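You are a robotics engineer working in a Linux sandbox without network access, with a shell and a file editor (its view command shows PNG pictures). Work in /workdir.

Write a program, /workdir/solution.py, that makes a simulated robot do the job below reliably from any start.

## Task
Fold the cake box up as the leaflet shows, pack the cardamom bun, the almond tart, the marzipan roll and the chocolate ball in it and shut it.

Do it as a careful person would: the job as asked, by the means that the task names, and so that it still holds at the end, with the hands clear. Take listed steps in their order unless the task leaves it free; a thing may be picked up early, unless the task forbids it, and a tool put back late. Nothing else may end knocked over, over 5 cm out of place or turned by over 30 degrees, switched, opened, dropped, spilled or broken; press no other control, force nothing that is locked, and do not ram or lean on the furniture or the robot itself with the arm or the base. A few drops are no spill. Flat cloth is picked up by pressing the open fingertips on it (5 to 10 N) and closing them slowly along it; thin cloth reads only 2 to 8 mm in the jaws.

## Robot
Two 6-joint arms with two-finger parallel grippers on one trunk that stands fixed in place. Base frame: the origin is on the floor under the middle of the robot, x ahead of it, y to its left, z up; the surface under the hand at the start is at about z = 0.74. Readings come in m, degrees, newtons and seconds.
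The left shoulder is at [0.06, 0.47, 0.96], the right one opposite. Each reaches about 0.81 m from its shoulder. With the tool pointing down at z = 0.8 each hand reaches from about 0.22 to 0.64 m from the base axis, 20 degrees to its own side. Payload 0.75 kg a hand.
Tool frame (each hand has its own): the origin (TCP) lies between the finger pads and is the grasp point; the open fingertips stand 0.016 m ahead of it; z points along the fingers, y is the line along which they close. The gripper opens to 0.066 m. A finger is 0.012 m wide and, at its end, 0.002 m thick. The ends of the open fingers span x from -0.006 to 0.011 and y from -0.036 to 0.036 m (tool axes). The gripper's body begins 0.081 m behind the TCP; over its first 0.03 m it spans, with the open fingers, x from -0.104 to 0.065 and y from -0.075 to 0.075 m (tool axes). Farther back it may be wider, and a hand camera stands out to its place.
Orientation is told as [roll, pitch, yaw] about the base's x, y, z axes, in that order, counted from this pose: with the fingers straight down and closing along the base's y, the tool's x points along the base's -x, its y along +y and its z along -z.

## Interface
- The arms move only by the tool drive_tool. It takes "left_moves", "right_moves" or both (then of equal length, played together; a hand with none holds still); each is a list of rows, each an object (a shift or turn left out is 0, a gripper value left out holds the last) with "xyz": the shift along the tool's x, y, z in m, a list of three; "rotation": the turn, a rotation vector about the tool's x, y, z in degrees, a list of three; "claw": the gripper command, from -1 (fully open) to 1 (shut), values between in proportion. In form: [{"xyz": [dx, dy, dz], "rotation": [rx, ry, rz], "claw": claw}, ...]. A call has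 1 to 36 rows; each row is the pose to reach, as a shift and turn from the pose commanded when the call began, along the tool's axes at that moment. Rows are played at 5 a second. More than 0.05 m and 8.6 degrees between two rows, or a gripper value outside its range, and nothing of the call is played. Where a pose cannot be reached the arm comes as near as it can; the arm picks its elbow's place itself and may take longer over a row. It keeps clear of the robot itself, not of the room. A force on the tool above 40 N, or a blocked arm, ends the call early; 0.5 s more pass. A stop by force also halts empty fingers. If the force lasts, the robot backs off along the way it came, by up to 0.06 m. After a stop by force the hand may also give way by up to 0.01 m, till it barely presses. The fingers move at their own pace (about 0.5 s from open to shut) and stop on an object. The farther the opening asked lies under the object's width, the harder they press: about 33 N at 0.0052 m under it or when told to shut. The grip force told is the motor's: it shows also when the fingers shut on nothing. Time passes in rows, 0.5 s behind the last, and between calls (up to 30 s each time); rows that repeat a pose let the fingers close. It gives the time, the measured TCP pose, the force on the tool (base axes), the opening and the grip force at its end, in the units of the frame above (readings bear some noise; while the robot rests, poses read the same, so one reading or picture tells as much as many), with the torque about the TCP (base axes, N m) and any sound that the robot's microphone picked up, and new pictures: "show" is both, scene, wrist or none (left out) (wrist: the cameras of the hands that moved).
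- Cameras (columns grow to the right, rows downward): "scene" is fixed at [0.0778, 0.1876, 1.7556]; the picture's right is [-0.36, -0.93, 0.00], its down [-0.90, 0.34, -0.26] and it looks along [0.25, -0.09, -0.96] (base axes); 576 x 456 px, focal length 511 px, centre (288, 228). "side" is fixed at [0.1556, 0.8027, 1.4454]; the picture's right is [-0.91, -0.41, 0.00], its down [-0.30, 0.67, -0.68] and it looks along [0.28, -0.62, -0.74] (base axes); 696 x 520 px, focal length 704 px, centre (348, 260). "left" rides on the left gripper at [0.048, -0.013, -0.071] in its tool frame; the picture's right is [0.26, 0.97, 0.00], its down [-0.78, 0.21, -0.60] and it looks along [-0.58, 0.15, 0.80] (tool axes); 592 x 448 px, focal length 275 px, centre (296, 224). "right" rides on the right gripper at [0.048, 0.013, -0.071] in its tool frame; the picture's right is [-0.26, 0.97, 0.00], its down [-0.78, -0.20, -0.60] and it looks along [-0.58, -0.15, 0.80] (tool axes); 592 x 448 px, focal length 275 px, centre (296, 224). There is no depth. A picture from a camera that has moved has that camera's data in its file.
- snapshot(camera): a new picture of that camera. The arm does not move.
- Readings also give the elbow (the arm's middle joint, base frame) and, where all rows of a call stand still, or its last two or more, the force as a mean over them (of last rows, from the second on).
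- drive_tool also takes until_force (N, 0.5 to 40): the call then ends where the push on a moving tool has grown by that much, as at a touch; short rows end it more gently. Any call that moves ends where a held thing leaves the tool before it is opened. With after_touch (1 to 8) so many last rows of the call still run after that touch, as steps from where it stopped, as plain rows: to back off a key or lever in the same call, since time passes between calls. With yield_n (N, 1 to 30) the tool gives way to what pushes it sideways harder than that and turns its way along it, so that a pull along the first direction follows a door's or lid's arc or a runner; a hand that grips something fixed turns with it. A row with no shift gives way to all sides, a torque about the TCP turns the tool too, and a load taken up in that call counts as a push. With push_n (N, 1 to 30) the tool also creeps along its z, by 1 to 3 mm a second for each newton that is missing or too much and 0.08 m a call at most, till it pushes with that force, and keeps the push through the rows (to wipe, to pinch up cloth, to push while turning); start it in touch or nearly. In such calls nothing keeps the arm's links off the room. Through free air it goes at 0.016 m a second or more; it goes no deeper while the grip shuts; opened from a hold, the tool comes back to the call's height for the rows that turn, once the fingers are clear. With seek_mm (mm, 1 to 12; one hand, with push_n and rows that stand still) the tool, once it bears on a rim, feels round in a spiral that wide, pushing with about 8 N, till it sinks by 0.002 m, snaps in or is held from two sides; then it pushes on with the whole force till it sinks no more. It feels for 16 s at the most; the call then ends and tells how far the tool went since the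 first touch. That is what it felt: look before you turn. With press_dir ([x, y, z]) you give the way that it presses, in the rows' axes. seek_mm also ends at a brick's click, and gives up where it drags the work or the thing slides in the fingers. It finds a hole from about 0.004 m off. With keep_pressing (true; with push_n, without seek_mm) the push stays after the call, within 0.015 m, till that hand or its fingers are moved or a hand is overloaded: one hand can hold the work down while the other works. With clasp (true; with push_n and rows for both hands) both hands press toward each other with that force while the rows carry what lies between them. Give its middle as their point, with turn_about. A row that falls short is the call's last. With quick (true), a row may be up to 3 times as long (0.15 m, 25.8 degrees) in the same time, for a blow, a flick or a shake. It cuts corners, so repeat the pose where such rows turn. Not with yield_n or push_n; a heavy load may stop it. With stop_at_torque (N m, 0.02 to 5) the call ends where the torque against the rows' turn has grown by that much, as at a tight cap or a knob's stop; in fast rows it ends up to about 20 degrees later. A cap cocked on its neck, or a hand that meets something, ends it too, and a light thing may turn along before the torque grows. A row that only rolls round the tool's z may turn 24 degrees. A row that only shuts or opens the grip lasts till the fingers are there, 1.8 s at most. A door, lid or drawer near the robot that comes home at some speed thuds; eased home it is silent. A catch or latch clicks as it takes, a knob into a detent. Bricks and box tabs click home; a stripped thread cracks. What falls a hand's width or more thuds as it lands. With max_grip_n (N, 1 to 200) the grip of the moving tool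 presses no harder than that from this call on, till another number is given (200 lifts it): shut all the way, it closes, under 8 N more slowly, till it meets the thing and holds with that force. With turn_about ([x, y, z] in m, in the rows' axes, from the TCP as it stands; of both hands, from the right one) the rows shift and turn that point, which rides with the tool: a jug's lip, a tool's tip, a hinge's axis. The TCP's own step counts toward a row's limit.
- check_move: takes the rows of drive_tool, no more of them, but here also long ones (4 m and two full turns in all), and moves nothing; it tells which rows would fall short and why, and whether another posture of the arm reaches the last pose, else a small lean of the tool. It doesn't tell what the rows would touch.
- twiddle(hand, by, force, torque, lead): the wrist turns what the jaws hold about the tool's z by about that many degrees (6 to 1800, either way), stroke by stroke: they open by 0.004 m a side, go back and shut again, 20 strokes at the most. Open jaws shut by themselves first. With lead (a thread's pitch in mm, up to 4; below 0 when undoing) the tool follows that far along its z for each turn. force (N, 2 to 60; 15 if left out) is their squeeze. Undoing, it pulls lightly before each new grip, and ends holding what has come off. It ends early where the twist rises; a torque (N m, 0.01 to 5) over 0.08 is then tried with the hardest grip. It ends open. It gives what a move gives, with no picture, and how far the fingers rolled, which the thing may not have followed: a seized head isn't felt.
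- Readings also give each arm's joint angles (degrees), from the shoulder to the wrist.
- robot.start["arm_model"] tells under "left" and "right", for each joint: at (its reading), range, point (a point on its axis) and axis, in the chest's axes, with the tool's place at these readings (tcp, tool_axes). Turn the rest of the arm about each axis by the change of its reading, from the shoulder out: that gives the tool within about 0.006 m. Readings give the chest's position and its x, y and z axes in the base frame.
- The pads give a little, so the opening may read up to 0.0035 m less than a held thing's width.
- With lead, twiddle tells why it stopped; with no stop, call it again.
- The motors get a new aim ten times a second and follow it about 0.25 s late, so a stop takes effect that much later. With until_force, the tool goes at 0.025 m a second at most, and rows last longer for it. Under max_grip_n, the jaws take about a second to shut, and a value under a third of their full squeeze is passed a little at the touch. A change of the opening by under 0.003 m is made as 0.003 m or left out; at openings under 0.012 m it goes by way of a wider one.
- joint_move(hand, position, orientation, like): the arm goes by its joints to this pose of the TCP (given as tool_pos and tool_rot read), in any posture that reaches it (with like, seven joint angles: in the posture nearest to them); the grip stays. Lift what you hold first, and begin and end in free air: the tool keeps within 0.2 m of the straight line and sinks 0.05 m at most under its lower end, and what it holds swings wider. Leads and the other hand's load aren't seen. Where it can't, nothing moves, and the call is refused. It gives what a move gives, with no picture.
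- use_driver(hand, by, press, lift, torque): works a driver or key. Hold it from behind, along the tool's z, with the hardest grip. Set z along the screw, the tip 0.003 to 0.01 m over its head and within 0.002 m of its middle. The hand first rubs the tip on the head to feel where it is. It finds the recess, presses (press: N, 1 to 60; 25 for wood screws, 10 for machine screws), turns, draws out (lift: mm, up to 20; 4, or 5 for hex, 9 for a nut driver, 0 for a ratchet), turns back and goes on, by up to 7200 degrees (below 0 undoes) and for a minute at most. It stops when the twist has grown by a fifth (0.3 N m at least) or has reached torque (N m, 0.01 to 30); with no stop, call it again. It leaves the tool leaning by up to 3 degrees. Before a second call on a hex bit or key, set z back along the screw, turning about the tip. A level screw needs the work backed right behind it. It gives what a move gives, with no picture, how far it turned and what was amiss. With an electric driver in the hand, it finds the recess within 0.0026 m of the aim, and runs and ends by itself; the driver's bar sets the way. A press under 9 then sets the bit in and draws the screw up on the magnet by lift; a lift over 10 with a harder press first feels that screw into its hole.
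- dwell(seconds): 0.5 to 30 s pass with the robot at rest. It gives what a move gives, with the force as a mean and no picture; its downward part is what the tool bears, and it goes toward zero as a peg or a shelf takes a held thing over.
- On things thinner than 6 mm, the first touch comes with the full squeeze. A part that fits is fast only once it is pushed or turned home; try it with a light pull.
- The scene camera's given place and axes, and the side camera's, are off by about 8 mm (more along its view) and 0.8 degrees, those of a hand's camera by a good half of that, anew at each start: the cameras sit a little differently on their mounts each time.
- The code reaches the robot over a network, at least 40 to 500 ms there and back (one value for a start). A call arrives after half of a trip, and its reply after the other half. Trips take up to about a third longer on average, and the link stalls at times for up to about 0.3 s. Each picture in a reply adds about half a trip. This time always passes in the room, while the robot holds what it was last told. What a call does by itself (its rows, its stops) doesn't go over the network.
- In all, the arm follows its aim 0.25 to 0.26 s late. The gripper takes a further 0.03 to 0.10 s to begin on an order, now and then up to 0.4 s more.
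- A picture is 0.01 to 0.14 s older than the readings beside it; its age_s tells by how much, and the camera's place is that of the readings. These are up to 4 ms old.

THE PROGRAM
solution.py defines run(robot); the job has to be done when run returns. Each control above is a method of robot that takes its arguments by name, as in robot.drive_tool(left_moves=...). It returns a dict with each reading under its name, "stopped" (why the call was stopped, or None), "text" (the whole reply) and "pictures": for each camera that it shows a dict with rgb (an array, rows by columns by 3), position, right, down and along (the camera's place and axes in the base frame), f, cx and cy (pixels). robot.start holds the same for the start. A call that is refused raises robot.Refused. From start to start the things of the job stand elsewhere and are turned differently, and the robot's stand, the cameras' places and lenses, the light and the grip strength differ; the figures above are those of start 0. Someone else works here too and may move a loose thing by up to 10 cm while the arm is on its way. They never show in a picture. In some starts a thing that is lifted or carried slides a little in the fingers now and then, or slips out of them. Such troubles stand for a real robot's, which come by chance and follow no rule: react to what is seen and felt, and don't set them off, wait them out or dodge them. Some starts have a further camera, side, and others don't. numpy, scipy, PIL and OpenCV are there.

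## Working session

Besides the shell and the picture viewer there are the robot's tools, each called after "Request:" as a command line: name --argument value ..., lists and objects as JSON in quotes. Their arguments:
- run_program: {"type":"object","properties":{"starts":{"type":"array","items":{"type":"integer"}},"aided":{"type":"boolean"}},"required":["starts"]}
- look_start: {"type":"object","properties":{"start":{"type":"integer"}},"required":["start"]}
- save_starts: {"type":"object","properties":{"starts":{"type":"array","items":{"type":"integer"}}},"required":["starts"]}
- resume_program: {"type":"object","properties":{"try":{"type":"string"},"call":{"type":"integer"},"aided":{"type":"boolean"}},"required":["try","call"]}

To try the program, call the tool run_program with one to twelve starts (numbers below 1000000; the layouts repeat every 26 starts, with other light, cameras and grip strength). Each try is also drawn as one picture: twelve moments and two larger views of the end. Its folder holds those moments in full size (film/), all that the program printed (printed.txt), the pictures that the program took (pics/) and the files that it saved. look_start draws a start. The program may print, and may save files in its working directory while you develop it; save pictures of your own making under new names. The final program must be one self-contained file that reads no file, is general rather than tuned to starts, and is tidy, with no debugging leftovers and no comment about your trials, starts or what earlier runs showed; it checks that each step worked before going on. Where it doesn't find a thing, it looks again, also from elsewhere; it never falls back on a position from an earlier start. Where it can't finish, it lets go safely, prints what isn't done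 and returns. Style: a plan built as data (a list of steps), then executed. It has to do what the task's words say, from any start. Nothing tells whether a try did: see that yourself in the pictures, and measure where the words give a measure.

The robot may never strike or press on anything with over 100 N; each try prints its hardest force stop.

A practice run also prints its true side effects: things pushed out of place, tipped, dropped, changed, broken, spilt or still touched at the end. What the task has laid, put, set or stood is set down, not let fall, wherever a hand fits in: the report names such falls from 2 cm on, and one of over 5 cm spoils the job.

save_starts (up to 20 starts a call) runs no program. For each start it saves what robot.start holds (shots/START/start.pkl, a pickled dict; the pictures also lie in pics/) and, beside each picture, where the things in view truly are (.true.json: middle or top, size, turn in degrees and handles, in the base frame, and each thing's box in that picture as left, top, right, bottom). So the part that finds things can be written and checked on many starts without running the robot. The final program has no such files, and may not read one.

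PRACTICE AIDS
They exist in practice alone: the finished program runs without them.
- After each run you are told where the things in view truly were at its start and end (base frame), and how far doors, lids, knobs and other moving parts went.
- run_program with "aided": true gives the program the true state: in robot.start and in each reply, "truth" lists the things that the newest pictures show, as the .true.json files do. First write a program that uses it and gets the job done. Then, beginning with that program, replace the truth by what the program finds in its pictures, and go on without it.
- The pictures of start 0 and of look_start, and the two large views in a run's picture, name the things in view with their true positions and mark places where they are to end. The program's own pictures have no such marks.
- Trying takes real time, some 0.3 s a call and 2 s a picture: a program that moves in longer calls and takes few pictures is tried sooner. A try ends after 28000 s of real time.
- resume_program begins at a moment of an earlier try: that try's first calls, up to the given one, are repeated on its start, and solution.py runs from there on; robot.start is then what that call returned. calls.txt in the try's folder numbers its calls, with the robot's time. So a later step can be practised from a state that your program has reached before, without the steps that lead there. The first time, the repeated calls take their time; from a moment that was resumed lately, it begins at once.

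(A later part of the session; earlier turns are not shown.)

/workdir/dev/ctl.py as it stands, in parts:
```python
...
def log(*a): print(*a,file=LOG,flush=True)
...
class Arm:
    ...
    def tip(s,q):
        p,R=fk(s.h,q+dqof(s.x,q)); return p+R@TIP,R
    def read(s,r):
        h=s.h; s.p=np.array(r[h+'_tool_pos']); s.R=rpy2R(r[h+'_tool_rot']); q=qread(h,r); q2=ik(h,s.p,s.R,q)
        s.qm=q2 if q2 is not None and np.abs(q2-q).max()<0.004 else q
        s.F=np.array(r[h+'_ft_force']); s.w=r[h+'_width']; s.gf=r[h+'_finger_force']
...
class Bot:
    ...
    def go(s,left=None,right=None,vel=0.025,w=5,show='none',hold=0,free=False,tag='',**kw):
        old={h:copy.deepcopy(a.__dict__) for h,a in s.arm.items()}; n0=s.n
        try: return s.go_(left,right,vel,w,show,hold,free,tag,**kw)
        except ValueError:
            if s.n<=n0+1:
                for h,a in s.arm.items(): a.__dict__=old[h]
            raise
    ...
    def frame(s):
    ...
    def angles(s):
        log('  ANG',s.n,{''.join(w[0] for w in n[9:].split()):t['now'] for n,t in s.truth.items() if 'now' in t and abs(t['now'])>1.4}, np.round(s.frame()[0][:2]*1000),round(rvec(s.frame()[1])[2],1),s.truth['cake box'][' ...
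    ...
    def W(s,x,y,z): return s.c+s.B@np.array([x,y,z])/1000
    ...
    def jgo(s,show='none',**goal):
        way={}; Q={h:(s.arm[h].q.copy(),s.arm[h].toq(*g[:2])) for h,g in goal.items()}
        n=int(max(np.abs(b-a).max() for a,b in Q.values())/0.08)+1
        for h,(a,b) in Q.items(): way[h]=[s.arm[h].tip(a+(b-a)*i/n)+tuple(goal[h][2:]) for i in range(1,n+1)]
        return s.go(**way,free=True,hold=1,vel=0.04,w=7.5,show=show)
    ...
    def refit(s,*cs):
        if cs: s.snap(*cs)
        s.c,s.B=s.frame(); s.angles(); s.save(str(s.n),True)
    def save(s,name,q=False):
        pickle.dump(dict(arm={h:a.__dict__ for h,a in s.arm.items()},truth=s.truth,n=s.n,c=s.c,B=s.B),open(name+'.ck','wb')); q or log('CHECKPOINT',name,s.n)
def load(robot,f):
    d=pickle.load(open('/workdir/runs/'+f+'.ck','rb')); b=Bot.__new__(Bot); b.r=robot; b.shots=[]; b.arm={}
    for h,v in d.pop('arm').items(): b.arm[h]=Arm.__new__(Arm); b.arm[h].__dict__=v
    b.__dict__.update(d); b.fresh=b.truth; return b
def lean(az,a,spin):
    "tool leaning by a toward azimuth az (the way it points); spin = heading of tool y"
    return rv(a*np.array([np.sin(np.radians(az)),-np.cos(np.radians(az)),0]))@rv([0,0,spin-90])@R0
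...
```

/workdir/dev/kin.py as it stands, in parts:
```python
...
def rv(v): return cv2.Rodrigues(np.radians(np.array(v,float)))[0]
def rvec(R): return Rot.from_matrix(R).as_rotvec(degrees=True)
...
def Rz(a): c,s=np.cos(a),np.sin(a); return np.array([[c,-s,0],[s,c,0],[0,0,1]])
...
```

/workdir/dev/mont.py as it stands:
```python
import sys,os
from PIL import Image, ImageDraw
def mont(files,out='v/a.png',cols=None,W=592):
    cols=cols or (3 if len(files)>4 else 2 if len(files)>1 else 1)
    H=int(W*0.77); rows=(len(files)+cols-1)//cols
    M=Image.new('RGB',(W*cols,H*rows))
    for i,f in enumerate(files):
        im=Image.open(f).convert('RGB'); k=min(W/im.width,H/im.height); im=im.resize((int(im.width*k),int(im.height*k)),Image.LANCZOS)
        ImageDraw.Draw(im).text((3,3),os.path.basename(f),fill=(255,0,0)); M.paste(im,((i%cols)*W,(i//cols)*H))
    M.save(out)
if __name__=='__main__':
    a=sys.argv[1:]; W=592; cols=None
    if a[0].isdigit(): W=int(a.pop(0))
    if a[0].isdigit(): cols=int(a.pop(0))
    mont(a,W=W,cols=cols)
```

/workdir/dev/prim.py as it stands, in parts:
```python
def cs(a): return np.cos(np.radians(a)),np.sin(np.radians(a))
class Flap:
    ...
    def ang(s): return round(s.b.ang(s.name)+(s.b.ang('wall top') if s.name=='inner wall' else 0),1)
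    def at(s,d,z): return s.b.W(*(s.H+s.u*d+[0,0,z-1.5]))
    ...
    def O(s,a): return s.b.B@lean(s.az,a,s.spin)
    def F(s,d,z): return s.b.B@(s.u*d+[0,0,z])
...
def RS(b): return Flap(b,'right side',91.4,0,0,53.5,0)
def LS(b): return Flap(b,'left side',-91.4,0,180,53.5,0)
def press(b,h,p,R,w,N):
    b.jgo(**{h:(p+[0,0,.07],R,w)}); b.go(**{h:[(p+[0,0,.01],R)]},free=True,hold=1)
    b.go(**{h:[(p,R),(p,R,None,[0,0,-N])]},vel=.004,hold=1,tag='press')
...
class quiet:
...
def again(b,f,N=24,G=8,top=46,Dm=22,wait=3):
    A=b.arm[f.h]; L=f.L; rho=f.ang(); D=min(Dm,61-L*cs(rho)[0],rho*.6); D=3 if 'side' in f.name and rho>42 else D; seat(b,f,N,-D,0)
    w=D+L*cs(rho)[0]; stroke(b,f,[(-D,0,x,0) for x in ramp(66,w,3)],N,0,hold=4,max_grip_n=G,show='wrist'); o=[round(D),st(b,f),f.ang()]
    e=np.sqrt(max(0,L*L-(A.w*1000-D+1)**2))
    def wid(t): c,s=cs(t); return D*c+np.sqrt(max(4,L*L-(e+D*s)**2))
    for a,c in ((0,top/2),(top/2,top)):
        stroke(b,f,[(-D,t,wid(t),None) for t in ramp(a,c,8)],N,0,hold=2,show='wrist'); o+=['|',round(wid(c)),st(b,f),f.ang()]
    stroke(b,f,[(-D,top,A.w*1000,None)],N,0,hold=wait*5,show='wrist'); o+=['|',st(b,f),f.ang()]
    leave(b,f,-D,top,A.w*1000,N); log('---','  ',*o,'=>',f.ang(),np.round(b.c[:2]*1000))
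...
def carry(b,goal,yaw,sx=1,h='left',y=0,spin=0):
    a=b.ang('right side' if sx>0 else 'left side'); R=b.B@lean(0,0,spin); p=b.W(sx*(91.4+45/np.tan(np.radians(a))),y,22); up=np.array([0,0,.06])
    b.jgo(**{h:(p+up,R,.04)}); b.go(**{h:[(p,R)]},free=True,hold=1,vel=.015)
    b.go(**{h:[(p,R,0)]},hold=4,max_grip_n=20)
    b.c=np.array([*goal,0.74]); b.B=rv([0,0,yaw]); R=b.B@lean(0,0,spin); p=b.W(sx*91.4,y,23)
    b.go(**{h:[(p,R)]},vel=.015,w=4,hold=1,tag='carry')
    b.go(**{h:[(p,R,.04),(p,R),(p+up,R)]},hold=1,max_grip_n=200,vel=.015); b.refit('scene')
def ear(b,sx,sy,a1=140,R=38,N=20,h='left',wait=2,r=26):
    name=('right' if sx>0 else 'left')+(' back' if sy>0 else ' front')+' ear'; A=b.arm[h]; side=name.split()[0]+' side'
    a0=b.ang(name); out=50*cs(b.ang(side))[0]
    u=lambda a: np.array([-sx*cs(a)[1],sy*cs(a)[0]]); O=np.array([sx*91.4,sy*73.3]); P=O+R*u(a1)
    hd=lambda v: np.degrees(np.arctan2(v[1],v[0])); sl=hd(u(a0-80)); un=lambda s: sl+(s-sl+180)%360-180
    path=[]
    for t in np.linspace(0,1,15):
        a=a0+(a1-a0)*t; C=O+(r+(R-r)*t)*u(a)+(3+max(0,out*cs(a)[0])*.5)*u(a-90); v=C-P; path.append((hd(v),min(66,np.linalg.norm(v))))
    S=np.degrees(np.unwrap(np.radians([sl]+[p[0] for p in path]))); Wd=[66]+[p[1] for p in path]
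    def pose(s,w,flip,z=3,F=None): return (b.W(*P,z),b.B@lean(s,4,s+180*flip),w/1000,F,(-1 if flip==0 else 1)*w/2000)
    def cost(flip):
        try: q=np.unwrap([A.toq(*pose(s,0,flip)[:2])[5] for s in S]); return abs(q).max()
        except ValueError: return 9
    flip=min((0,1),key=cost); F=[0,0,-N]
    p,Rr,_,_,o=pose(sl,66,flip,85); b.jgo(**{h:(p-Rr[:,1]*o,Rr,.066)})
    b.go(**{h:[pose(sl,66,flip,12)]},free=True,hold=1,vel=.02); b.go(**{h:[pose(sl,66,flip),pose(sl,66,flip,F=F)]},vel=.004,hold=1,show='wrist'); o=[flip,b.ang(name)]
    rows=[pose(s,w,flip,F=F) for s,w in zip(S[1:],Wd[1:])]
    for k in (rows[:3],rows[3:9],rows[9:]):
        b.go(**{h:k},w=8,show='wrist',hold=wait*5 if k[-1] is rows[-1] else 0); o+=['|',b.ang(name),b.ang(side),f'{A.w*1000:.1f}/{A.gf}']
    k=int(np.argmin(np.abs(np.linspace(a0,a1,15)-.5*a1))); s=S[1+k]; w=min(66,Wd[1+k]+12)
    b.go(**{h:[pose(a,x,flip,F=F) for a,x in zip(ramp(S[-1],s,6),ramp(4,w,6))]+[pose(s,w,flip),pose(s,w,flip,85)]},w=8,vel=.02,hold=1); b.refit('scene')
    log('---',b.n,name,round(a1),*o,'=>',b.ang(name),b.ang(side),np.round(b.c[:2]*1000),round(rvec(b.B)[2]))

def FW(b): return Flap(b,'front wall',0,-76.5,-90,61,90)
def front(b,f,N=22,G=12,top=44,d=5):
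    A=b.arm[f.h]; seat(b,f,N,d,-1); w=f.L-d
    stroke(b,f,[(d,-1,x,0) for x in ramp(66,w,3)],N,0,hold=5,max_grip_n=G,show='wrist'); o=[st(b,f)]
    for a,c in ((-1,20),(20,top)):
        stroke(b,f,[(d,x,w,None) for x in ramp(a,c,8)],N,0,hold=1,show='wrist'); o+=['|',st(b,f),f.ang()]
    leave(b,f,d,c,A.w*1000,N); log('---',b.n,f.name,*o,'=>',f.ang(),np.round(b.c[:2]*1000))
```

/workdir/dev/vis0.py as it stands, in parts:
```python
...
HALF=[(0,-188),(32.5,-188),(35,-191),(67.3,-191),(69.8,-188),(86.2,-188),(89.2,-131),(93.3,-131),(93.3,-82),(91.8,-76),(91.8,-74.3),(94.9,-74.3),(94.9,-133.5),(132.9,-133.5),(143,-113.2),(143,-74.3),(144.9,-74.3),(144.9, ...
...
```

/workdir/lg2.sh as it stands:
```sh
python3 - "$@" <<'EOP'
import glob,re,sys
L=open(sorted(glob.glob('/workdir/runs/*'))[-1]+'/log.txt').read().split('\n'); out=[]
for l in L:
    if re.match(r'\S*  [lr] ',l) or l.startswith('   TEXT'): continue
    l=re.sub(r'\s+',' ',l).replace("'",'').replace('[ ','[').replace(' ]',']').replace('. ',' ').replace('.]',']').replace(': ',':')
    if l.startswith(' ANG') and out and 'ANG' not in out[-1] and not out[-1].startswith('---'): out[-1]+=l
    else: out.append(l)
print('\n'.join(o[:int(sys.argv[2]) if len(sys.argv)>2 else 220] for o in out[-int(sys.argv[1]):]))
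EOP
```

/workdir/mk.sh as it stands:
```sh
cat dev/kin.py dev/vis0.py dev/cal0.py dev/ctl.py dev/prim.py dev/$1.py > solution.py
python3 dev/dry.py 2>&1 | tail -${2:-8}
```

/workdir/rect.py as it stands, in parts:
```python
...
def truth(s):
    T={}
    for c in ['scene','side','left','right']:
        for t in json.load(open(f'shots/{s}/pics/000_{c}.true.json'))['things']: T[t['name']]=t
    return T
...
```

View /workdir/v/a.png

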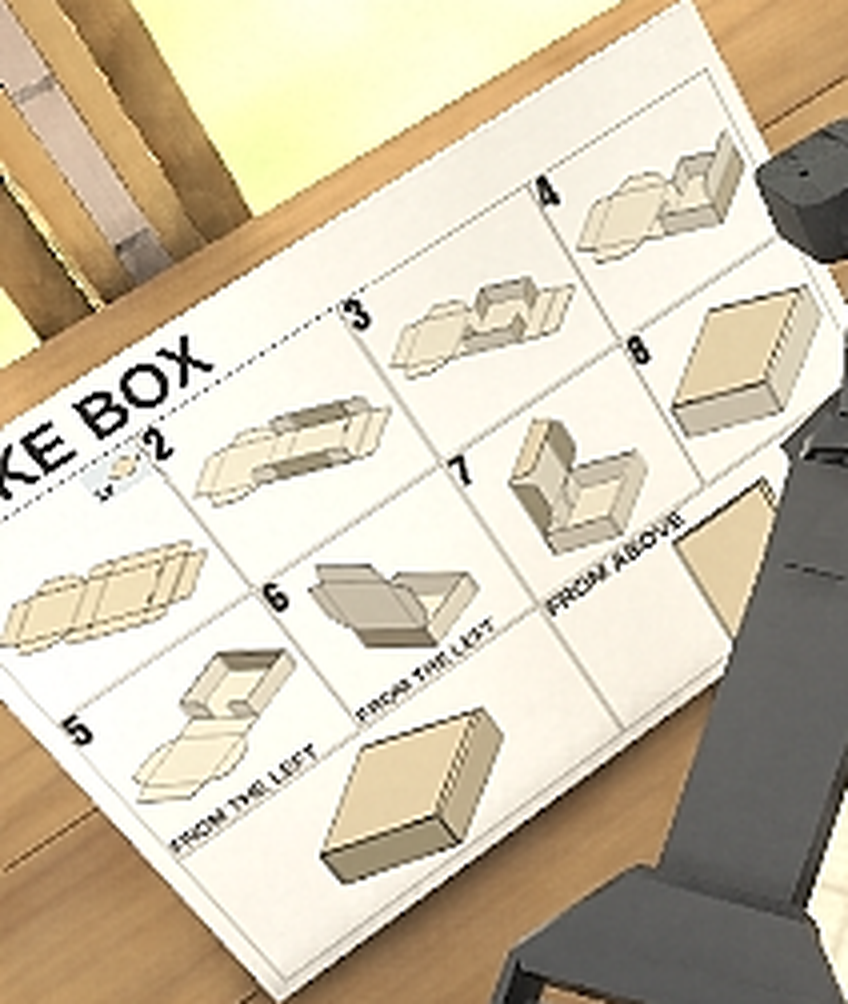

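```bash
cd /workdir; cat >> dev/prim.py <<'E'

def tell(b,tag,h='right'):
    A=b.arm[h]; p,R=A.tip(A.qm); c,B=b.frame()
    log('---',b.n,tag,*[round(b.ang(n)) for n in ('front wall','wall top','inner wall')],'|',*[round(b.ang(n)) for n in ('right side','left side','right front ear','left front ear')],'|',np.round(B.T@(p-c)*1000),f'{A.w*1000:.1f}/{A.gf:.0f}',np.round(B.T@A.F),'box',np.round(c[:2]*1000),round(rvec(B)[2]),b.truth['cake box']['tilt'] or '')
def anchor(b,N=24):
    press(b,'left',b.W(0,45,3),b.B@lean(-90,30,90),0,N)
def roll(b,upto=9):
    f=Flap(b,'front wall',0,-76.5,-90,61,90,'right'); A=b.arm['right']
    def row(u,z,lam,w,Fu=0,Fz=0,g=None): return (f.at(u,z),f.O(-lam),(w if g is None else g)/1000,f.F(Fu,Fz),f.sg*w/2000)
    p,R,_,_,o=row(58+60*.64,6+60*.77,40,66); b.jgo(right=(p-R[:,1]*o+[0,0,.04],R,.066))
    b.go(right=[row(58+60*.64,6+60*.77,40,66),row(58,6,40,66)],free=True,hold=1,vel=.015,show='both'); tell(b,'landed')
    arc=lambda a: row(40*cs(a)[0]+2*cs(a)[1],1.5+40*cs(a)[1]-2*cs(a)[0],40,66,-a/25*cs(a)[1],a/25*cs(a)[0])
    b.go(right=[row(44,10,40,66)]+[arc(a) for a in (30,45,60)],vel=.008,hold=1,show='both'); tell(b,'arc60')
    b.go(right=[arc(a) for a in (75,92)],vel=.008,hold=2,show='both'); tell(b,'arc92')
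    b.go(right=[row(1,41,l,w,-3) for l,w in ((33,55),(26,44),(18,42),(9,42),(0,42))],vel=.008,hold=1,show='both'); tell(b,'unlean')
    b.go(right=[row(1,z,0,w,-1,-3) for z,w in ((33,38),(25,34),(18,30),(12,26))],vel=.008,hold=1,show='both'); tell(b,'down')
    b.go(right=[row(1,12,0,w,0,-2) for w in (21,16,12)],vel=.008,hold=2,show='both',max_grip_n=20); tell(b,'close')
    b.go(right=[row(1,12,0,10,0,0,g=0)],hold=5,show='both',max_grip_n=33); tell(b,'squeeze')
    b.save('squeezed')
    b.go(right=[row(4,12,0,16),row(8,12,0,26)],hold=3,show='both',max_grip_n=200); tell(b,'open')
    b.save('opened')
E
cat > dev/e30.py <<'E'
def run(robot):
    b=load(robot,'043_start19/760')
    with quiet(): front(b,FW(b))
    b.angles()
    with quiet(): again(b,FW(b),Dm=4)
    b.angles()
    with quiet(): carry(b,(.335,.105),-8)
    b.angles()
    anchor(b); b.refit('scene')
    roll(b)
E
./mk.sh e30
```

```text
dry ok 90 s
```

Request:
resume_program --try "043_start19" --call 760 --aided true

```text
start 19: the program ran to its end; ended at 1145 s after 72 calls; force stops 5, the hardest at 41 N; side effects: cake box is still touched; cake box inner is still touched; picture: runs/044_start19/film.png
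truly, at the start (base frame, m): cake box middle [0.314, 0.13, 0.741], turned -5.0 degrees; cardamom bun middle [0.374, -0.297, 0.757], turned 47.0 degrees; cake box inside top [0.314, 0.132, 0.743], turned -5.0 degrees; almond tart middle [0.364, -0.173, 0.757], turned 131.0 degrees; marzipan roll middle [0.304, -0.236, 0.756], turned 142.0 degrees; chocolate ball middle [0.433, -0.238, 0.759], turned 47.0 degrees; cake box front wall middle [0.305, 0.027, 0.741], turned to -0.0 degrees (shut 90.0, open 0.0); cake box wall top middle [0.303, -0.002, 0.741], turned to -0.0 degrees (shut 90.0, open 0.0); cake box right front ear middle [0.423, 0.018, 0.741], turned to -0.0 degrees (shut 90.0, open 0.0); cake box right side middle [0.432, 0.12, 0.741], turned to -0.0 degrees (shut 90.0, open 0.0); cake box inner wall middle [0.3, -0.032, 0.741], turned to -0.0 degrees (shut 90.0, open 0.0); cake box left front ear middle [0.188, 0.038, 0.741], turned to -0.0 degrees (shut 90.0, open 0.0); cake box back wall middle [0.323, 0.233, 0.741], turned to -0.0 degrees (shut 90.0, open 0.0); cake box left side middle [0.196, 0.14, 0.741], turned to -0.0 degrees (shut 90.0, open 0.0); cake box right back ear middle [0.44, 0.223, 0.741], turned to 0.0 degrees (shut 90.0, open 0.0); cake tray middle [0.367, -0.235, 0.745], turned 47.0 degrees
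truly, at the end (base frame, m): cake box middle [0.336, 0.113, 0.741], turned -8.0 degrees; cardamom bun middle [0.374, -0.297, 0.757], turned 47.0 degrees; cake box inside top [0.336, 0.114, 0.743], turned -8.0 degrees; almond tart middle [0.364, -0.173, 0.757], turned 131.0 degrees; marzipan roll middle [0.304, -0.236, 0.756], turned 142.0 degrees; chocolate ball middle [0.433, -0.238, 0.759], turned 47.0 degrees; cake box inner wall middle [0.328, 0.055, 0.804], turned to 82.3 degrees (shut 90.0, open 0.0); cake box wall top middle [0.324, 0.03, 0.798], turned to 7.5 degrees (shut 90.0, open 0.0); cake box back wall middle [0.351, 0.215, 0.742], turned to 0.0 degrees (shut 90.0, open 0.0); cake box front wall middle [0.325, 0.033, 0.768], turned to 82.3 degrees (shut 90.0, open 0.0); cake box right back ear middle [0.417, 0.18, 0.775], turned to 80.5 degrees (shut 90.0, open 0.0); cake box left back ear middle [0.276, 0.204, 0.775], turned to 73.2 degrees (shut 90.0, open 0.0); cake box right front ear middle [0.395, 0.033, 0.775], turned to 95.9 degrees (shut 90.0, open 0.0); cake box left front ear middle [0.255, 0.057, 0.775], turned to 103.1 degrees (shut 90.0, open 0.0); cake box right side middle [0.434, 0.098, 0.767], turned to 74.9 degrees (shut 90.0, open 0.0); cake box left side middle [0.238, 0.127, 0.767], turned to 72.8 degrees (shut 90.0, open 0.0)
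truly, parts that move: cake box front wall turns from 90 (shut) to 0 (open) degrees: -0 at the start, -0.1 to 97.9 on the way, 82.3 at the end; cake box wall top turns from 90 (shut) to 0 (open) degrees: -0 at the start, -0 to 21.5 on the way, 7.5 at the end; cake box right front ear turns from 90 (shut) to 0 (open) degrees: -0 at the start, -0.1 to 131.9 on the way, 95.9 at the end; cake box right side turns from 90 (shut) to 0 (open) degrees: -0 at the start, -0 to 95.2 on the way, 74.9 at the end; cake box inner wall turns from 90 (shut) to 0 (open) degrees: -0 at the start, -0 to 154.6 on the way, 82.3 at the end; cake box left front ear turns from 90 (shut) to 0 (open) degrees: -0 at the start, -0 to 147.3 on the way, 103.1 at the end; cake box back wall turns from 90 (shut) to 0 (open) degrees: -0 at the start, -0.8 to 0.2 on the way, 0 at the end; cake box left side turns from 90 (shut) to 0 (open) degrees: -0 at the start, -0 to 92.2 on the way, 72.8 at the end
```

```bash
cd /workdir; grep -v '^[0-9]*  [lr] ' runs/044_start19/log.txt | grep -v "^[0-9]* press" | cut -c1-220 | tail -40
```

```text
--- 777 front wall 56.3/10 z2.7 t-0.1 F18 | 55.6/10 z4.2 t19.2 F15 18.7 | 6.3/6 z4.5 t39.6 F8 0.5 => 5.3 [380. 205.]
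  ANG 777 {'fw': 5.3, 'wt': 7.2, 'rfe': 73.7, 'rs': 68.2, 'iw': 88.7, 'lfe': 83.1, 'ls': 69.0, 'rbe': 80.6, 'lf': 90.4, 'llw': 89.4, 'rlw': 75.1, 'lbe': 73.4} [380. 205.] -1.2 
---    0 63.1/5 z2.7 t0.6 F21 5.4 | 61 61.6/8 z3.2 t21.8 F14 27.2 | 61 59.5/6 z3.7 t42.5 F22 48.3 | 59.5/6 z3.7 t42.7 F23 48.5 => 19.1 [384. 208.]
  ANG 796 {'fw': 19.1, 'wt': 7.3, 'rfe': 73.7, 'rs': 68.2, 'iw': 89.1, 'lfe': 83.1, 'ls': 69.0, 'rbe': 80.6, 'lf': 90.4, 'llw': 89.4, 'rlw': 75.1, 'lbe': 73.3} [384. 208.] -4.9 
  ANG 807 {'fw': 18.9, 'wt': 7.2, 'rfe': 73.8, 'rs': 77.1, 'iw': 88.8, 'lfe': 82.8, 'ls': 69.0, 'rbe': 80.6, 'lf': 90.4, 'llw': 89.4, 'rlw': 75.1, 'lbe': 73.2} [335. 106.] -8.1 
  ANG 814 {'fw': 19.1, 'wt': 7.2, 'rfe': 73.8, 'rs': 77.1, 'iw': 88.8, 'lfe': 82.8, 'ls': 69.0, 'rbe': 80.6, 'lf': 90.4, 'llw': 89.4, 'rlw': 75.0, 'lbe': 73.2} [335. 107.] -8.4 
--- 818 landed 19 7 89 | 77 69 74 83 | [   3. -111.   26.] 66.0/0 [ -4. -10.   7.] box [335. 108.] -8 
--- 820 arc60 54 7 89 | 74 69 77 83 | [ -0. -75.  53.] 66.0/0 [-0. -6. -7.] box [335. 109.] -8 
--- 822 arc92 91 5 72 | 73 70 102 108 | [ -1. -52.  62.] 66.0/0 [ -4. -18.   5.] box [335. 109.] -8 
   TEXT ['stopped in row 11 (right hand): the force on the tool passed its limit at 40 N (the readings are from after the stop); the commanded pose is now the measured one']
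STOP stopped in row 11 (right hand): the force on the tool passed its limit at 40 N (the readings are from after the stop); the commanded pose is now the measured one
--- 824 unlean 98 11 65 | 72 73 124 122 | [ -1. -52.  65.] 40.4/0 [ 6. 19.  6.] box [335. 110.] -8 
   TEXT ['stopped in row 8 (right hand): the force on the tool passed its limit at 41 N (the readings are from after the stop); the commanded pose is now the measured one']
STOP stopped in row 8 (right hand): the force on the tool passed its limit at 41 N (the readings are from after the stop); the commanded pose is now the measured one
--- 826 down 95 8 72 | 73 73 118 119 | [ -2. -49.  64.] 35.5/0 [ -8. -22.  -0.] box [335. 110.] -9 
   TEXT ['stopped in row 6 (right hand): the force on the tool passed its limit at 40 N (the readings are from after the stop); the commanded pose is now the measured one']
STOP stopped in row 6 (right hand): the force on the tool passed its limit at 40 N (the readings are from after the stop); the commanded pose is now the measured one
--- 828 close 94 7 75 | 74 74 117 118 | [ -1. -42.  65.] 20.4/0 [1. 5. 2.] box [335. 110.] -9 
   TEXT ['stopped in row 4 (right hand): the force on the tool passed its limit at 40 N (the readings are from after the stop); the commanded pose is now the measured one']
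STOP stopped in row 4 (right hand): the force on the tool passed its limit at 40 N (the readings are from after the stop); the commanded pose is now the measured one
--- 830 squeeze 96 8 74 | 76 75 121 121 | [ -1. -50.  63.] 0.0/0 [ -3. -10.   1.] box [336. 113.] -8 
CHECKPOINT squeezed 830
   TEXT ['stopped in row 4 (right hand): the force on the tool passed its limit at 40 N (the readings are from after the stop); the commanded pose is now the measured one']
STOP stopped in row 4 (right hand): the force on the tool passed its limit at 40 N (the readings are from after the stop); the commanded pose is now the measured one
--- 832 open 85 8 81 | 75 73 100 106 | [ -1. -51.  66.] 25.5/0 [4. 9. 2.] box [336. 113.] -8 
CHECKPOINT opened 832
```

```bash
cd /workdir; P=runs/044_start19/pics; ls $P | grep png | tail -32 | tr '\n' ' '; python3 dev/mont.py 480 3 $(ls $P/*right.png | tail -9 | head -4) $(ls $P/*side.png | tail -9 | sed -n '3,4p')
```

```text
825_scene.png 833_left.png 835_left.png 837_left.png 841_left.png 842_scene.png 850_left.png 852_left.png 854_left.png 856_left.png 860_left.png 861_scene.png 872_scene.png 879_scene.png 883_right.png 883_scene.png 885_right.png 885_scene.png 887_right.png 887_scene.png 889_right.png 889_scene.png 891_right.png 891_scene.png 893_right.png 893_scene.png 895_right.png 895_scene.png 897_right.png 897_scene.png ls: cannot access 'runs/044_start19/pics/*side.png': No such file or directory
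```

View /workdir/v/a.png

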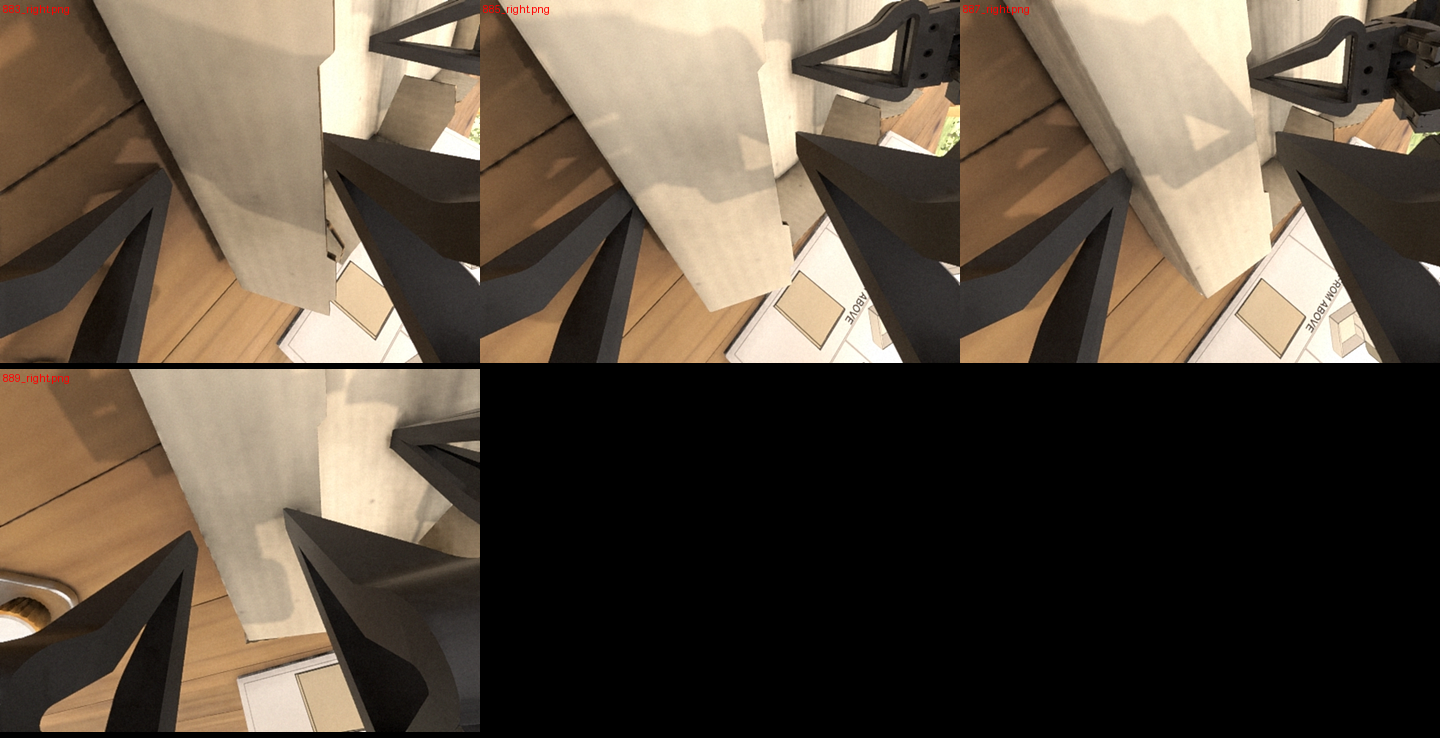

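```bash
cd /workdir
grep ANG runs/023_start19/log.txt | cut -c1-150 | tail -14; python3 - <<'E'
import numpy as np
exec(open('/workdir/dev/kin.py').read()); exec(open('/workdir/dev/vis0.py').read())
print(np.round(np.array(HALF)*(1000 if np.abs(HALF).max()<1 else 1),1).tolist())
E
./lg2.sh 0 >/dev/null; grep -e '---' runs/041_start19/log.txt | cut -c1-200 | head -40; cat dev/e27.py
```

```text
  ANG {'rs': 31.2} [290. 147.] 3.6 
  ANG {'rs': 31.2} [290. 148.] 3.7 
  ANG {'rs': 65.6} [290. 148.] 3.7 
  ANG {'rs': 103.2} [290. 148.] 3.8 
  ANG {'rs': 131.9} [289. 148.] 4.6 
  ANG {'rfe': -17.8, 'rs': 143.7, 'rbe': -17.7} [289. 148.] 4.6 
  ANG {'rfe': -46.2, 'rs': 152.3, 'rbe': -46.1} [289. 148.] 4.6 
  ANG {'rfe': -76.7, 'rs': 160.7, 'rbe': -76.7} [289. 148.] 4.6 
  ANG {'rfe': -39.0, 'rs': 90.5, 'rbe': -39.0} [289. 148.] 4.6 
  ANG {'rfe': -39.0, 'rs': 90.5, 'rbe': -38.9} [289. 148.] 4.6 
[[0.0, -188.0], [32.5, -188.0], [35.0, -191.0], [67.3, -191.0], [69.8, -188.0], [86.2, -188.0], [89.2, -131.0], [93.3, -131.0], [93.3, -82.0], [91.8, -76.0], [91.8, -74.3], [94.9, -74.3], [94.9, -133.5], [132.9, -133.5], [143.0, -113.2], [143.0, -74.3], [144.9, -74.3], [144.9, 74.3], [143.0, 74.3], [143.0, 113.2], [132.9, 133.5], [94.9, 133.5], [94.9, 74.3], [91.8, 74.3], [91.8, 131.0], [87.5, 131.0], [87.5, 136.0], [96.3, 138.0], [105.0, 143.5], [114.0, 153.0], [122.0, 165.0], [132.4, 185.5], [132.4, 249.1], [88.0, 266.6], [88.0, 274.0], [82.5, 274.0], [70.8, 318.3], [0.0, 318.3]]
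--- right side 53.9/10 z2.4 t-2.3 F14 53.2 48.1 0 46.2/11 z2.3 t-2.1 F17 | 11.5/0 z3.0 t17.3 F16 0.0 => 0.0 [318. 129.]
--- right side 50.4/11 z2.1 t-2.3 F14 1 49.3/10 z2.6 t-2.7 F17 | 16.5/0 z3.0 t17.6 F11 1.0 => 1.8 [310. 135.]
--- right side 50.7/11 z2.2 t-2.2 F11 2 50.5/10 z2.1 t-2.9 F16 | 50.3/10 z3.2 t18.3 F16 22.9 | 48.0/11 z5.5 t43.6 F25 46.5 => 18.7 [308. 132.]
---    10 60.4/8 z2.4 t1.0 F22 18.8 | 59 57.3/7 z3.3 t21.1 F15 44.4 | 55 51.7/8 z4.0 t41.5 F25 69.6 | 51.7/7 z4.2 t41.7 F26 69.8 => 37.8 [303. 134.]
---    19 58.3/6 z2.5 t1.0 F21 38.2 | 50 30.7/1 z3.3 t20.5 F12 92.2 | 36 3.7/10 z4.5 t40.8 F16 131.5 | 3.9/10 z4.0 t41.7 F30 133.4 => 76.5 [286. 137.]
--- left side 50.7/10 z2.7 t-2.1 F10 1 50.7/10 z2.7 t-2.9 F20 | 50.4/11 z2.8 t19.9 F20 22.3 | 5.3/0 z6.1 t30.9 F0 5.3 => 5.3 [406. 203.]
--- left side 50.5/10 z2.6 t-2.2 F12 1 50.5/10 z2.4 t-2.9 F22 | 50.4/11 z3.0 t19.7 F20 27.5 | 49.6/10 z3.4 t45.4 F30 53.3 => 21.7 [409. 199.]
---    11 59.2/6 z2.7 t0.9 F15 21.6 | 57 55.0/7 z3.0 t22.7 F18 48.2 | 52 49.6/8 z3.4 t43.9 F28 72.3 | 49.6/8 z3.5 t43.9 F30 72.3 => 39.4 [412. 198.]
---    20 55.9/5 z2.9 t1.0 F14 42.3 | 45 27.1/2 z3.4 t22.3 F12 95.7 | 24 2.2/9 z3.0 t43.2 F22 129.8 | 2.5/10 z3.5 t43.6 F2 129.4 => 72.4 [429. 199.]
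--- left lid wing 42.3/12 z2.3 t-2.2 F16 1 42.3/11 z2.1 t-3.2 F24 | 42.1/10 z2.8 t20.6 F23 23.8 | 42.1/11 z2.8 t47.3 F32 50.1 => 21.9 [403. 203.]
---    13 44.2/2 z3.0 t1.0 F16 9.1 | 38 40.0/7 z4.2 t23.1 F29 31.3 | 27 40.2/7 z4.7 t29.6 F5 37.8 | 40.0/7 z5.3 t40.3 F4 48.8 => 23.3 [428. 206.]
---    14 54.3/7 z2.5 t0.7 F15 23.2 | 51 49.8/5 z2.8 t23.0 F19 53.6 | 44 42.8/8 z3.6 t44.7 F27 84.3 | 43.0/7 z3.5 t44.6 F28 85.6 => 47.9 [426. 206.]
---    22 46.5/3 z2.7 t0.5 F11 54.7 | 22 18.6/7 z2.9 t22.4 F16 115.0 | 17 7.6/13 z3.6 t44.5 F22 150.8 | 7.6/12 z3.2 t44.8 F28 151.3 => 89.7 [433. 205.]
--- inner wall 57.9/10 z2.5 t-1.8 F12 57.8 57.8 46.5 0 46.5/10 z2.6 t-1.6 F20 | 46.4/10 z4.0 t18.2 F18 21.2 | 0.0/7 z3.2 t42.3 F16 2.3 => 3.3 [409. 219.]
--- inner wall 60.0/10 z2.5 t-1.7 F11 51.2 0 48.3/11 z2.6 t-1.3 F18 | 48.1/11 z3.4 t18.0 F17 26.1 | 47.5/10 z4.6 t43.9 F25 51.9 => 22.0 [417. 230.]
---    7 62.5/7 z2.6 t1.1 F21 23.1 | 62 56.9/7 z3.0 t21.0 F14 51.9 | 60 48.6/7 z4.5 t41.5 F20 80.7 | 48.4/6 z4.3 t41.8 F22 82.3 => 44.1 [419. 234.]
---    19 57.8/6 z2.3 t0.6 F23 52.5 | 47 28.3/4 z3.0 t20.2 F13 106.3 | 28 11.7/10 z3.6 t40.8 F21 147.9 | 11.4/9 z3.5 t41.4 F26 148.4 => 83.8 [420. 245.]
--- 635 right front ear 95 -0.1 47.1 22.8/0.1 87.3 4.2/2.2 => 59.1 80.7 [419. 253.] -9
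--- 648 right front ear 154 8.6 10.1 48.6/0.3 30.5 26.0/0.2 => 32.2 76.7 [435. 280.] -6
--- 661 right front ear 127 1.6 16.9 60.6/0.1 107.8 4.5/0.3 => 57.4 76.1 [437. 310.] -17
--- 674 right back ear 96 1.4 53.9 22.3/0.0 91.9 3.7/0.6 => 49.1 77.0 [436. 304.] -17
--- 687 right back ear 144 43.5 88.4 30.7/0.1 118.2 4.0/0.9 => 62.6 73.6 [456. 264.] 3
--- 700 right back ear 158 56.6 99.0 31.0/0.0 122.0 9.9/20.0 => 69.3 71.8 [488. 243.] 15
def run(robot):
    b=load(robot,'035_start19/three'); b.refit('scene')
    crease(b,RS(b)); b.angles()
    for f in (LS(b),LW(b),IW(b)):
        with quiet(): carry(b,(.405,.2),0)
        b.angles(); crease(b,f); b.angles()
    for sx,sy in ((1,-1),(1,1)):
      with quiet():
        for i in range(3): ear(b,sx,sy)
    b.angles()
```

```bash
cd /workdir; python3 - <<'E'
s=open('dev/prim.py').read()
s=s.replace(" D=3 if 'side' in f.name and rho>42 else D;","")
s=s.replace("def pose(s,w,flip,z=3,F=None): return (b.W(*P,z),b.B@lean(s,4,s+180*flip)","def pose(s,w,flip,z=3,F=None): return (b.W(*P,z),b.B@rv([0,-sx*tip,0])@lean(s,4+tip*max(0,-sx*cs(s)[0]),s+180*flip)")
s=s.replace("wait=2,r=26):","wait=2,r=26,tip=8):")
s=s.replace("a0=b.ang(name); out=","a0=max(0,b.ang(name)); out=")
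i=s.index("    p,R,_,_,o=row(58+60"); j=s.index("    b.save('squeezed')")
s=s[:i]+'''    p,R,_,_,o=row(72,75,40,66); b.jgo(right=(p-R[:,1]*o+[0,0,.03],R,.066))
    if b.ang('front wall')<10:
        face=lambda a,d: row(*(np.array(cs(a))*d+np.array(cs(a+90))*13+[0,1.5]),40,66)
        b.go(right=[row(72,75,40,66),row(72,15,40,66)],free=True,hold=1,vel=.015,show='both'); tell(b,'behind')
        b.go(right=[face(0,60)]+[face(a,58) for a in (5,15,25)],vel=.005,hold=1,show='wrist'); tell(b,'lift25')
        b.go(right=[face(a,58) for a in (35,45,55)],vel=.007,hold=5,show='wrist'); tell(b,'lift55')
        b.go(right=[face(40,62),face(25,72),row(72,12,40,66)],vel=.015,hold=1,show='wrist'); tell(b,'back')
    b.go(right=[row(58,6,40,66)],free=True,hold=1,vel=.015,show='wrist'); tell(b,'landed')
    arc=lambda a: row(40*cs(a)[0]+2*cs(a)[1],1.5+40*cs(a)[1]-2*cs(a)[0],40,66,-a/30*cs(a)[1],a/30*cs(a)[0])
    b.go(right=[row(44,10,40,66)]+[arc(a) for a in (30,45,60)],vel=.008,hold=1,show='wrist'); tell(b,'arc60')
    b.go(right=[arc(a) for a in (75,85)],vel=.008,hold=2,show='wrist'); tell(b,'arc85')
    b.save('raised'); U=5
    for tag,rows,kw in (('unlean',[row(U,41,l,w,-2) for l,w in ((33,55),(26,44),(18,42),(9,42),(0,42))],{}),
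        ('down',[row(U-1,z,0,w,-1,-3) for z,w in ((33,38),(25,34),(18,30),(12,26))],{}),
        ('close',[row(3,12,0,w,0,-2) for w in (21,16,12)],dict(max_grip_n=20)),
        ('squeeze',[row(2,12,0,10,0,0,g=0)],dict(max_grip_n=33))):
        r=b.go(right=rows,vel=.008,hold=3,show='both',**kw); tell(b,tag)
        if r['stopped']: return
'''+s[j:]
open('dev/prim.py','w').write(s)
E
cat > dev/e31.py <<'E'
def run(robot):
    b=load(robot,'041_start19/622')
    for f in (LS(b),RS(b)):
      with quiet():
        if np.linalg.norm(b.c[:2]-(.41,.2))>.015: carry(b,(.41,.2),0)
        again(b,f,Dm=24,wait=10)
      b.angles()
    for sx,sy in ((1,-1),(1,1),(-1,1),(-1,-1)):
      with quiet():
        if np.linalg.norm(b.c[:2]-(.41,.2))>.015: carry(b,(.41,.2),0)
        ear(b,sx,sy,152,44)
    b.angles()
    with quiet(): carry(b,(.41,.15),0,sx=-1)
    with quiet(): carry(b,(.335,.105),-8)
    b.angles()
    anchor(b); b.refit('scene')
    roll(b)
E
cat > lg3.sh <<'E'
python3 - "$@" <<'EOP'
import glob,re,sys
L=open(sorted(glob.glob('/workdir/runs/*'))[-1]+'/log.txt').read().split('\n'); out=[]
for l in L:
    if re.match(r'\d+ \S* ?[lr] \d',l) or (l.startswith('   TEXT') and 'stopped in row' in l and l.count("', '")==0): continue
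    l=re.sub(r'\s+',' ',l).replace("'",'').replace('[ ','[').replace(' ]',']').replace('. ',' ').replace('.]',']').replace(': ',':').replace('; the commanded pose is now the measured one','').replace('(the readings are from after the stop)','')
    out.append(l)
print('\n'.join(o[:int(sys.argv[2]) if len(sys.argv)>2 else 200] for o in out[-int(sys.argv[1]):]))
EOP
E
chmod +x lg3.sh; ./mk.sh e31
```

```text
dry ok 235 s
```

Request:
resume_program --try "041_start19" --call 622 --aided true

```text
start 19: the program ran to its end; ended at 1151 s after 205 calls; force stops 0; side effects: cake box is still touched; picture: runs/045_start19/film.png
truly, at the start (base frame, m): cake box middle [0.314, 0.13, 0.741], turned -5.0 degrees; cardamom bun middle [0.374, -0.297, 0.757], turned 47.0 degrees; cake box inside top [0.314, 0.132, 0.743], turned -5.0 degrees; almond tart middle [0.364, -0.173, 0.757], turned 131.0 degrees; marzipan roll middle [0.304, -0.236, 0.756], turned 142.0 degrees; chocolate ball middle [0.433, -0.238, 0.759], turned 47.0 degrees; cake box front wall middle [0.305, 0.027, 0.741], turned to -0.0 degrees (shut 90.0, open 0.0); cake box wall top middle [0.303, -0.002, 0.741], turned to -0.0 degrees (shut 90.0, open 0.0); cake box right front ear middle [0.423, 0.018, 0.741], turned to -0.0 degrees (shut 90.0, open 0.0); cake box right side middle [0.432, 0.12, 0.741], turned to -0.0 degrees (shut 90.0, open 0.0); cake box inner wall middle [0.3, -0.032, 0.741], turned to -0.0 degrees (shut 90.0, open 0.0); cake box left front ear middle [0.188, 0.038, 0.741], turned to -0.0 degrees (shut 90.0, open 0.0); cake box back wall middle [0.323, 0.233, 0.741], turned to -0.0 degrees (shut 90.0, open 0.0); cake box left side middle [0.196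, 0.14, 0.741], turned to -0.0 degrees (shut 90.0, open 0.0); cake box right back ear middle [0.44, 0.223, 0.741], turned to 0.0 degrees (shut 90.0, open 0.0); cake tray middle [0.367, -0.235, 0.745], turned 47.0 degrees
truly, at the end (base frame, m): cake box middle [0.336, 0.11, 0.741], turned -8.0 degrees; cardamom bun middle [0.374, -0.297, 0.757], turned 47.0 degrees; cake box inside top [0.336, 0.112, 0.743], turned -8.0 degrees; almond tart middle [0.364, -0.173, 0.757], turned 131.0 degrees; marzipan roll middle [0.304, -0.236, 0.756], turned 142.0 degrees; chocolate ball middle [0.433, -0.238, 0.759], turned 47.0 degrees; cake box front wall middle [0.322, 0.008, 0.742], turned to 0.1 degrees (shut 90.0, open 0.0); cake box back wall middle [0.35, 0.213, 0.742], turned to 0.0 degrees (shut 90.0, open 0.0); cake box wall top middle [0.318, -0.021, 0.742], turned to 1.4 degrees (shut 90.0, open 0.0); cake box inner wall middle [0.317, -0.027, 0.768], turned to 82.4 degrees (shut 90.0, open 0.0); cake box right front ear middle [0.391, 0.022, 0.771], turned to 75.9 degrees (shut 90.0, open 0.0); cake box right back ear middle [0.413, 0.181, 0.771], turned to 75.3 degrees (shut 90.0, open 0.0); cake box left front ear middle [0.26, 0.041, 0.771], turned to 79.0 degrees (shut 90.0, open 0.0); cake box left back ear middle [0.28, 0.206, 0.77], turned to 61.4 degrees (shut 90.0, open 0.0); cake box right side middle [0.43, 0.097, 0.768], turned to 83.1 degrees (shut 90.0, open 0.0); cake box left side middle [0.243, 0.123, 0.768], turned to 84.4 degrees (shut 90.0, open 0.0)
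truly, parts that move: cake box front wall turns from 90 (shut) to 0 (open) degrees: -0 at the start, -0 to 3.1 on the way, 0.1 at the end; cake box wall top turns from 90 (shut) to 0 (open) degrees: -0 at the start, -0.7 to 3.6 on the way, 1.4 at the end; cake box right front ear turns from 90 (shut) to 0 (open) degrees: -0 at the start, -8.7 to 138.9 on the way, 75.9 at the end; cake box right side turns from 90 (shut) to 0 (open) degrees: -0 at the start, -0 to 138.8 on the way, 83.1 at the end; cake box inner wall turns from 90 (shut) to 0 (open) degrees: -0 at the start, -0 to 130.8 on the way, 82.4 at the end; cake box left front ear turns from 90 (shut) to 0 (open) degrees: -0 at the start, -13.3 to 141.1 on the way, 79 at the end; cake box back wall turns from 90 (shut) to 0 (open) degrees: -0 at the start, -2 to 0.1 on the way, 0 at the end; cake box left side turns from 90 (shut) to 0 (open) degrees: -0 at the start, -0 to 141.1 on the way, 84.4 at the end
```

```bash
cd /workdir; ./lg3.sh 40
```

```text
--- 24 38.4/2 z2.8 t0.6 F15 73.1 | 24 18.6/6 z2.9 t21.9 F17 132.1 | 19 13.8/7 z3.1 t43.1 F24 139.4 | 13.2/6 z3.2 t43.0 F26 141.1 => 84.0 [417 199]
 ANG 654 {rs:76.2, iw:82.2, ls:84.0, lf:90.7, llw:89.5, rlw:75.1} [417 199] -1.5 
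--- 24 38.5/2 z2.3 t0.6 F20 76.1 | 24 17.5/5 z3.0 t21.6 F15 126.7 | 19 12.9/6 z4.2 t44.1 F22 137.4 | 12.4/5 z4.1 t44.5 F22 138.8 => 82.6 [412 201]
 ANG 675 {rs:82.6, iw:82.1, ls:83.7, lf:90.7, llw:89.5, rlw:75.1} [412 201] -2.2 
STOP stopped in row 12 (left hand):the held thing left the tool
--- 692 right front ear 152 1 -0.0 | 21.2 95.1 65.5/0.0 | 83.8 83.3 46.2/0.1 | 138.9 75.9 3.2/2.6 => 77.0 75.9 [423 224] -13
--- 718 right back ear 152 0 -0.0 | 34.0 92.0 65.4/0.0 | 84.4 83.1 45.4/0.1 | 136.4 76.9 3.4/2.2 => 76.2 76.3 [418 179] 9
--- 746 left back ear 152 0 -0.0 | 9.4 103.8 66.0/0.2 | 10.6 107.5 49.5/8.2 | 111.5 82.6 8.5/17.9 => 61.8 79.7 [337 139] -60
--- 772 left front ear 152 1 1.3 | 39.9 92.2 65.3/0.2 | 87.7 90.7 45.0/0.0 | 141.0 80.9 3.2/1.9 => 79.1 80.3 [405 217] 5
 ANG 772 {rfe:76.0, rs:82.9, iw:82.2, lfe:79.1, ls:80.3, rbe:75.4, lf:90.3, llw:89.2, rlw:75.0, lbe:61.5} [405 217] 5.3 
 ANG 794 {rfe:76.0, rs:83.2, iw:82.1, lfe:79.0, ls:84.4, rbe:75.3, lf:90.3, llw:89.2, rlw:75.0, lbe:61.4} [336 106] -7.8 
 ANG 801 {rfe:76.0, rs:83.2, iw:82.1, lfe:79.0, ls:84.4, rbe:75.3, lf:90.3, llw:89.2, rlw:75.0, lbe:61.4} [335 108] -8.0 
--- 805 behind 0 1 82 | 83 84 76 79 | [2 -125 35] 66.0/0 [-2 -5 6] box [336 108] -8 
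--- 807 lift25 3 3 104 | 83 84 76 79 | [2 -101 59] 66.0/0 [-1 -3 -6] box [336 109] -8 
--- 809 lift55 0 1 82 | 83 84 76 79 | [-0 -76 75] 66.0/0 [-6 -12 2] box [336 109] -8 
--- 811 back 0 -1 80 | 83 84 76 79 | [3 -108 69] 63.3/0 [-6 -3 28] box [336 109] -8 
--- 813 landed 0 -1 101 | 83 84 76 79 | [3 -90 68] 62.5/0 [-9 -10 27] box [336 109] -8 
--- 815 arc60 0 2 114 | 83 84 76 79 | [3 -74 63] 65.7/0 [-5 -11 6] box [336 109] -8 
--- 817 arc85 0 4 131 | 83 84 76 79 | [3 -61 54] 65.4/0 [-3 -10 7] box [336 110] -8 
CHECKPOINT raised 817
--- 819 unlean 0 1 82 | 83 84 76 79 | [-3 -69 22] 41.1/0 [-9 -26 3] box [336 110] -8 
--- 821 down 0 1 82 | 83 84 76 79 | [0 -73 3] 25.8/0 [3 15 14] box [336 110] -8 
--- 823 close 0 1 82 | 83 84 76 79 | [1 -79 3] 12.6/2 [7 26 1] box [336 110] -8 
--- 825 squeeze 0 1 82 | 83 84 76 79 | [3 -81 3] 0.0/22 [1 6 -1] box [336 110] -8 
CHECKPOINT squeezed 825
--- 827 open 0 1 82 | 83 84 76 79 | [4 -83 3] 25.0/0 [-9 -26 12] box [336 110] -8 
CHECKPOINT opened 827
```

```bash
cd /workdir
python3 - <<'E'
s=open('dev/prim.py').read()
i=s.index("    p,R,_,_,o=row(72,75"); j=s.index("    b.go(right=[row(58,6,40,66)]")
s=s[:i]+'''    if b.ang('front wall')<10:
        e=np.array([60,0])+38*np.array(cs(b.ang('inner wall')+b.ang('wall top')))
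        def held(a,w,up=0): u,z=Rz(np.radians(a))[:2,:2]@e; return (f.at(u,z+1.5+up),f.O(a/3),w/1000)
        b.jgo(right=held(0,34,60)); b.go(right=[held(0,34)],free=True,hold=1,vel=.015)
        b.go(right=[held(0,0)],hold=5,max_grip_n=8,show='wrist'); tell(b,'gripped')
        b.go(right=[held(a,0)+([0,0,3],) for a in (8,16,24,32,40,48)],vel=.007,hold=5,show='wrist'); tell(b,'lift')
        b.go(right=[held(35,0),held(25,0),held(25,40),held(25,40),held(25,40,40)],vel=.015,hold=1,show='wrist',max_grip_n=200); tell(b,'back')
    p,R,_,_,o=row(72,85,40,66); b.go(right=[(p-R[:,1]*o+[0,0,.01],R,.066),row(72,12,40,66)],vel=.03,w=8,free=True)
'''+s[j:]
open('dev/prim.py','w').write(s)
E
cat > dev/e32.py <<'E'
def run(robot):
    b=load(robot,'045_start19/801')
    roll(b)
E
./mk.sh e32
```

```text
  File "/workdir/dev/dry.py", line 31, in step
    r=st(s,p,R,F_,off); q=np.degrees(s.q); k=(s.h,tuple(np.round(p*30)))
  File "solution.py", line 175, in step
    q=s.toq(p,R); d=q-s.q; s.moved+=np.abs(d); s.lag=np.clip(s.lag+4*d,-BAND,BAND); s.q=q; s.des=(p,R)
  File "solution.py", line 172, in toq
    if q is None or (q<QLO).any() or (q>QHI).any(): raise ValueError(f'{s.h} out of reach {p} {None if q is None else np.degrees(q)}')
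                                                    ^^^^^^^^^^^^^^^^^^^^^^^^^^^^^^^^^^^^^^^^^^^^^^^^^^^^^^^^^^^^^^^^^^^^^^^^^^^^^^^^^^
ValueError: right out of reach [0.3227 0.0169 0.8146] None
```

```bash
cd /workdir; sed -i 's|f.O(a/3),w/1000)|f.O(a/7),w/1000)|' dev/prim.py; ./mk.sh e32
```

```text
dry ok 35 s
```

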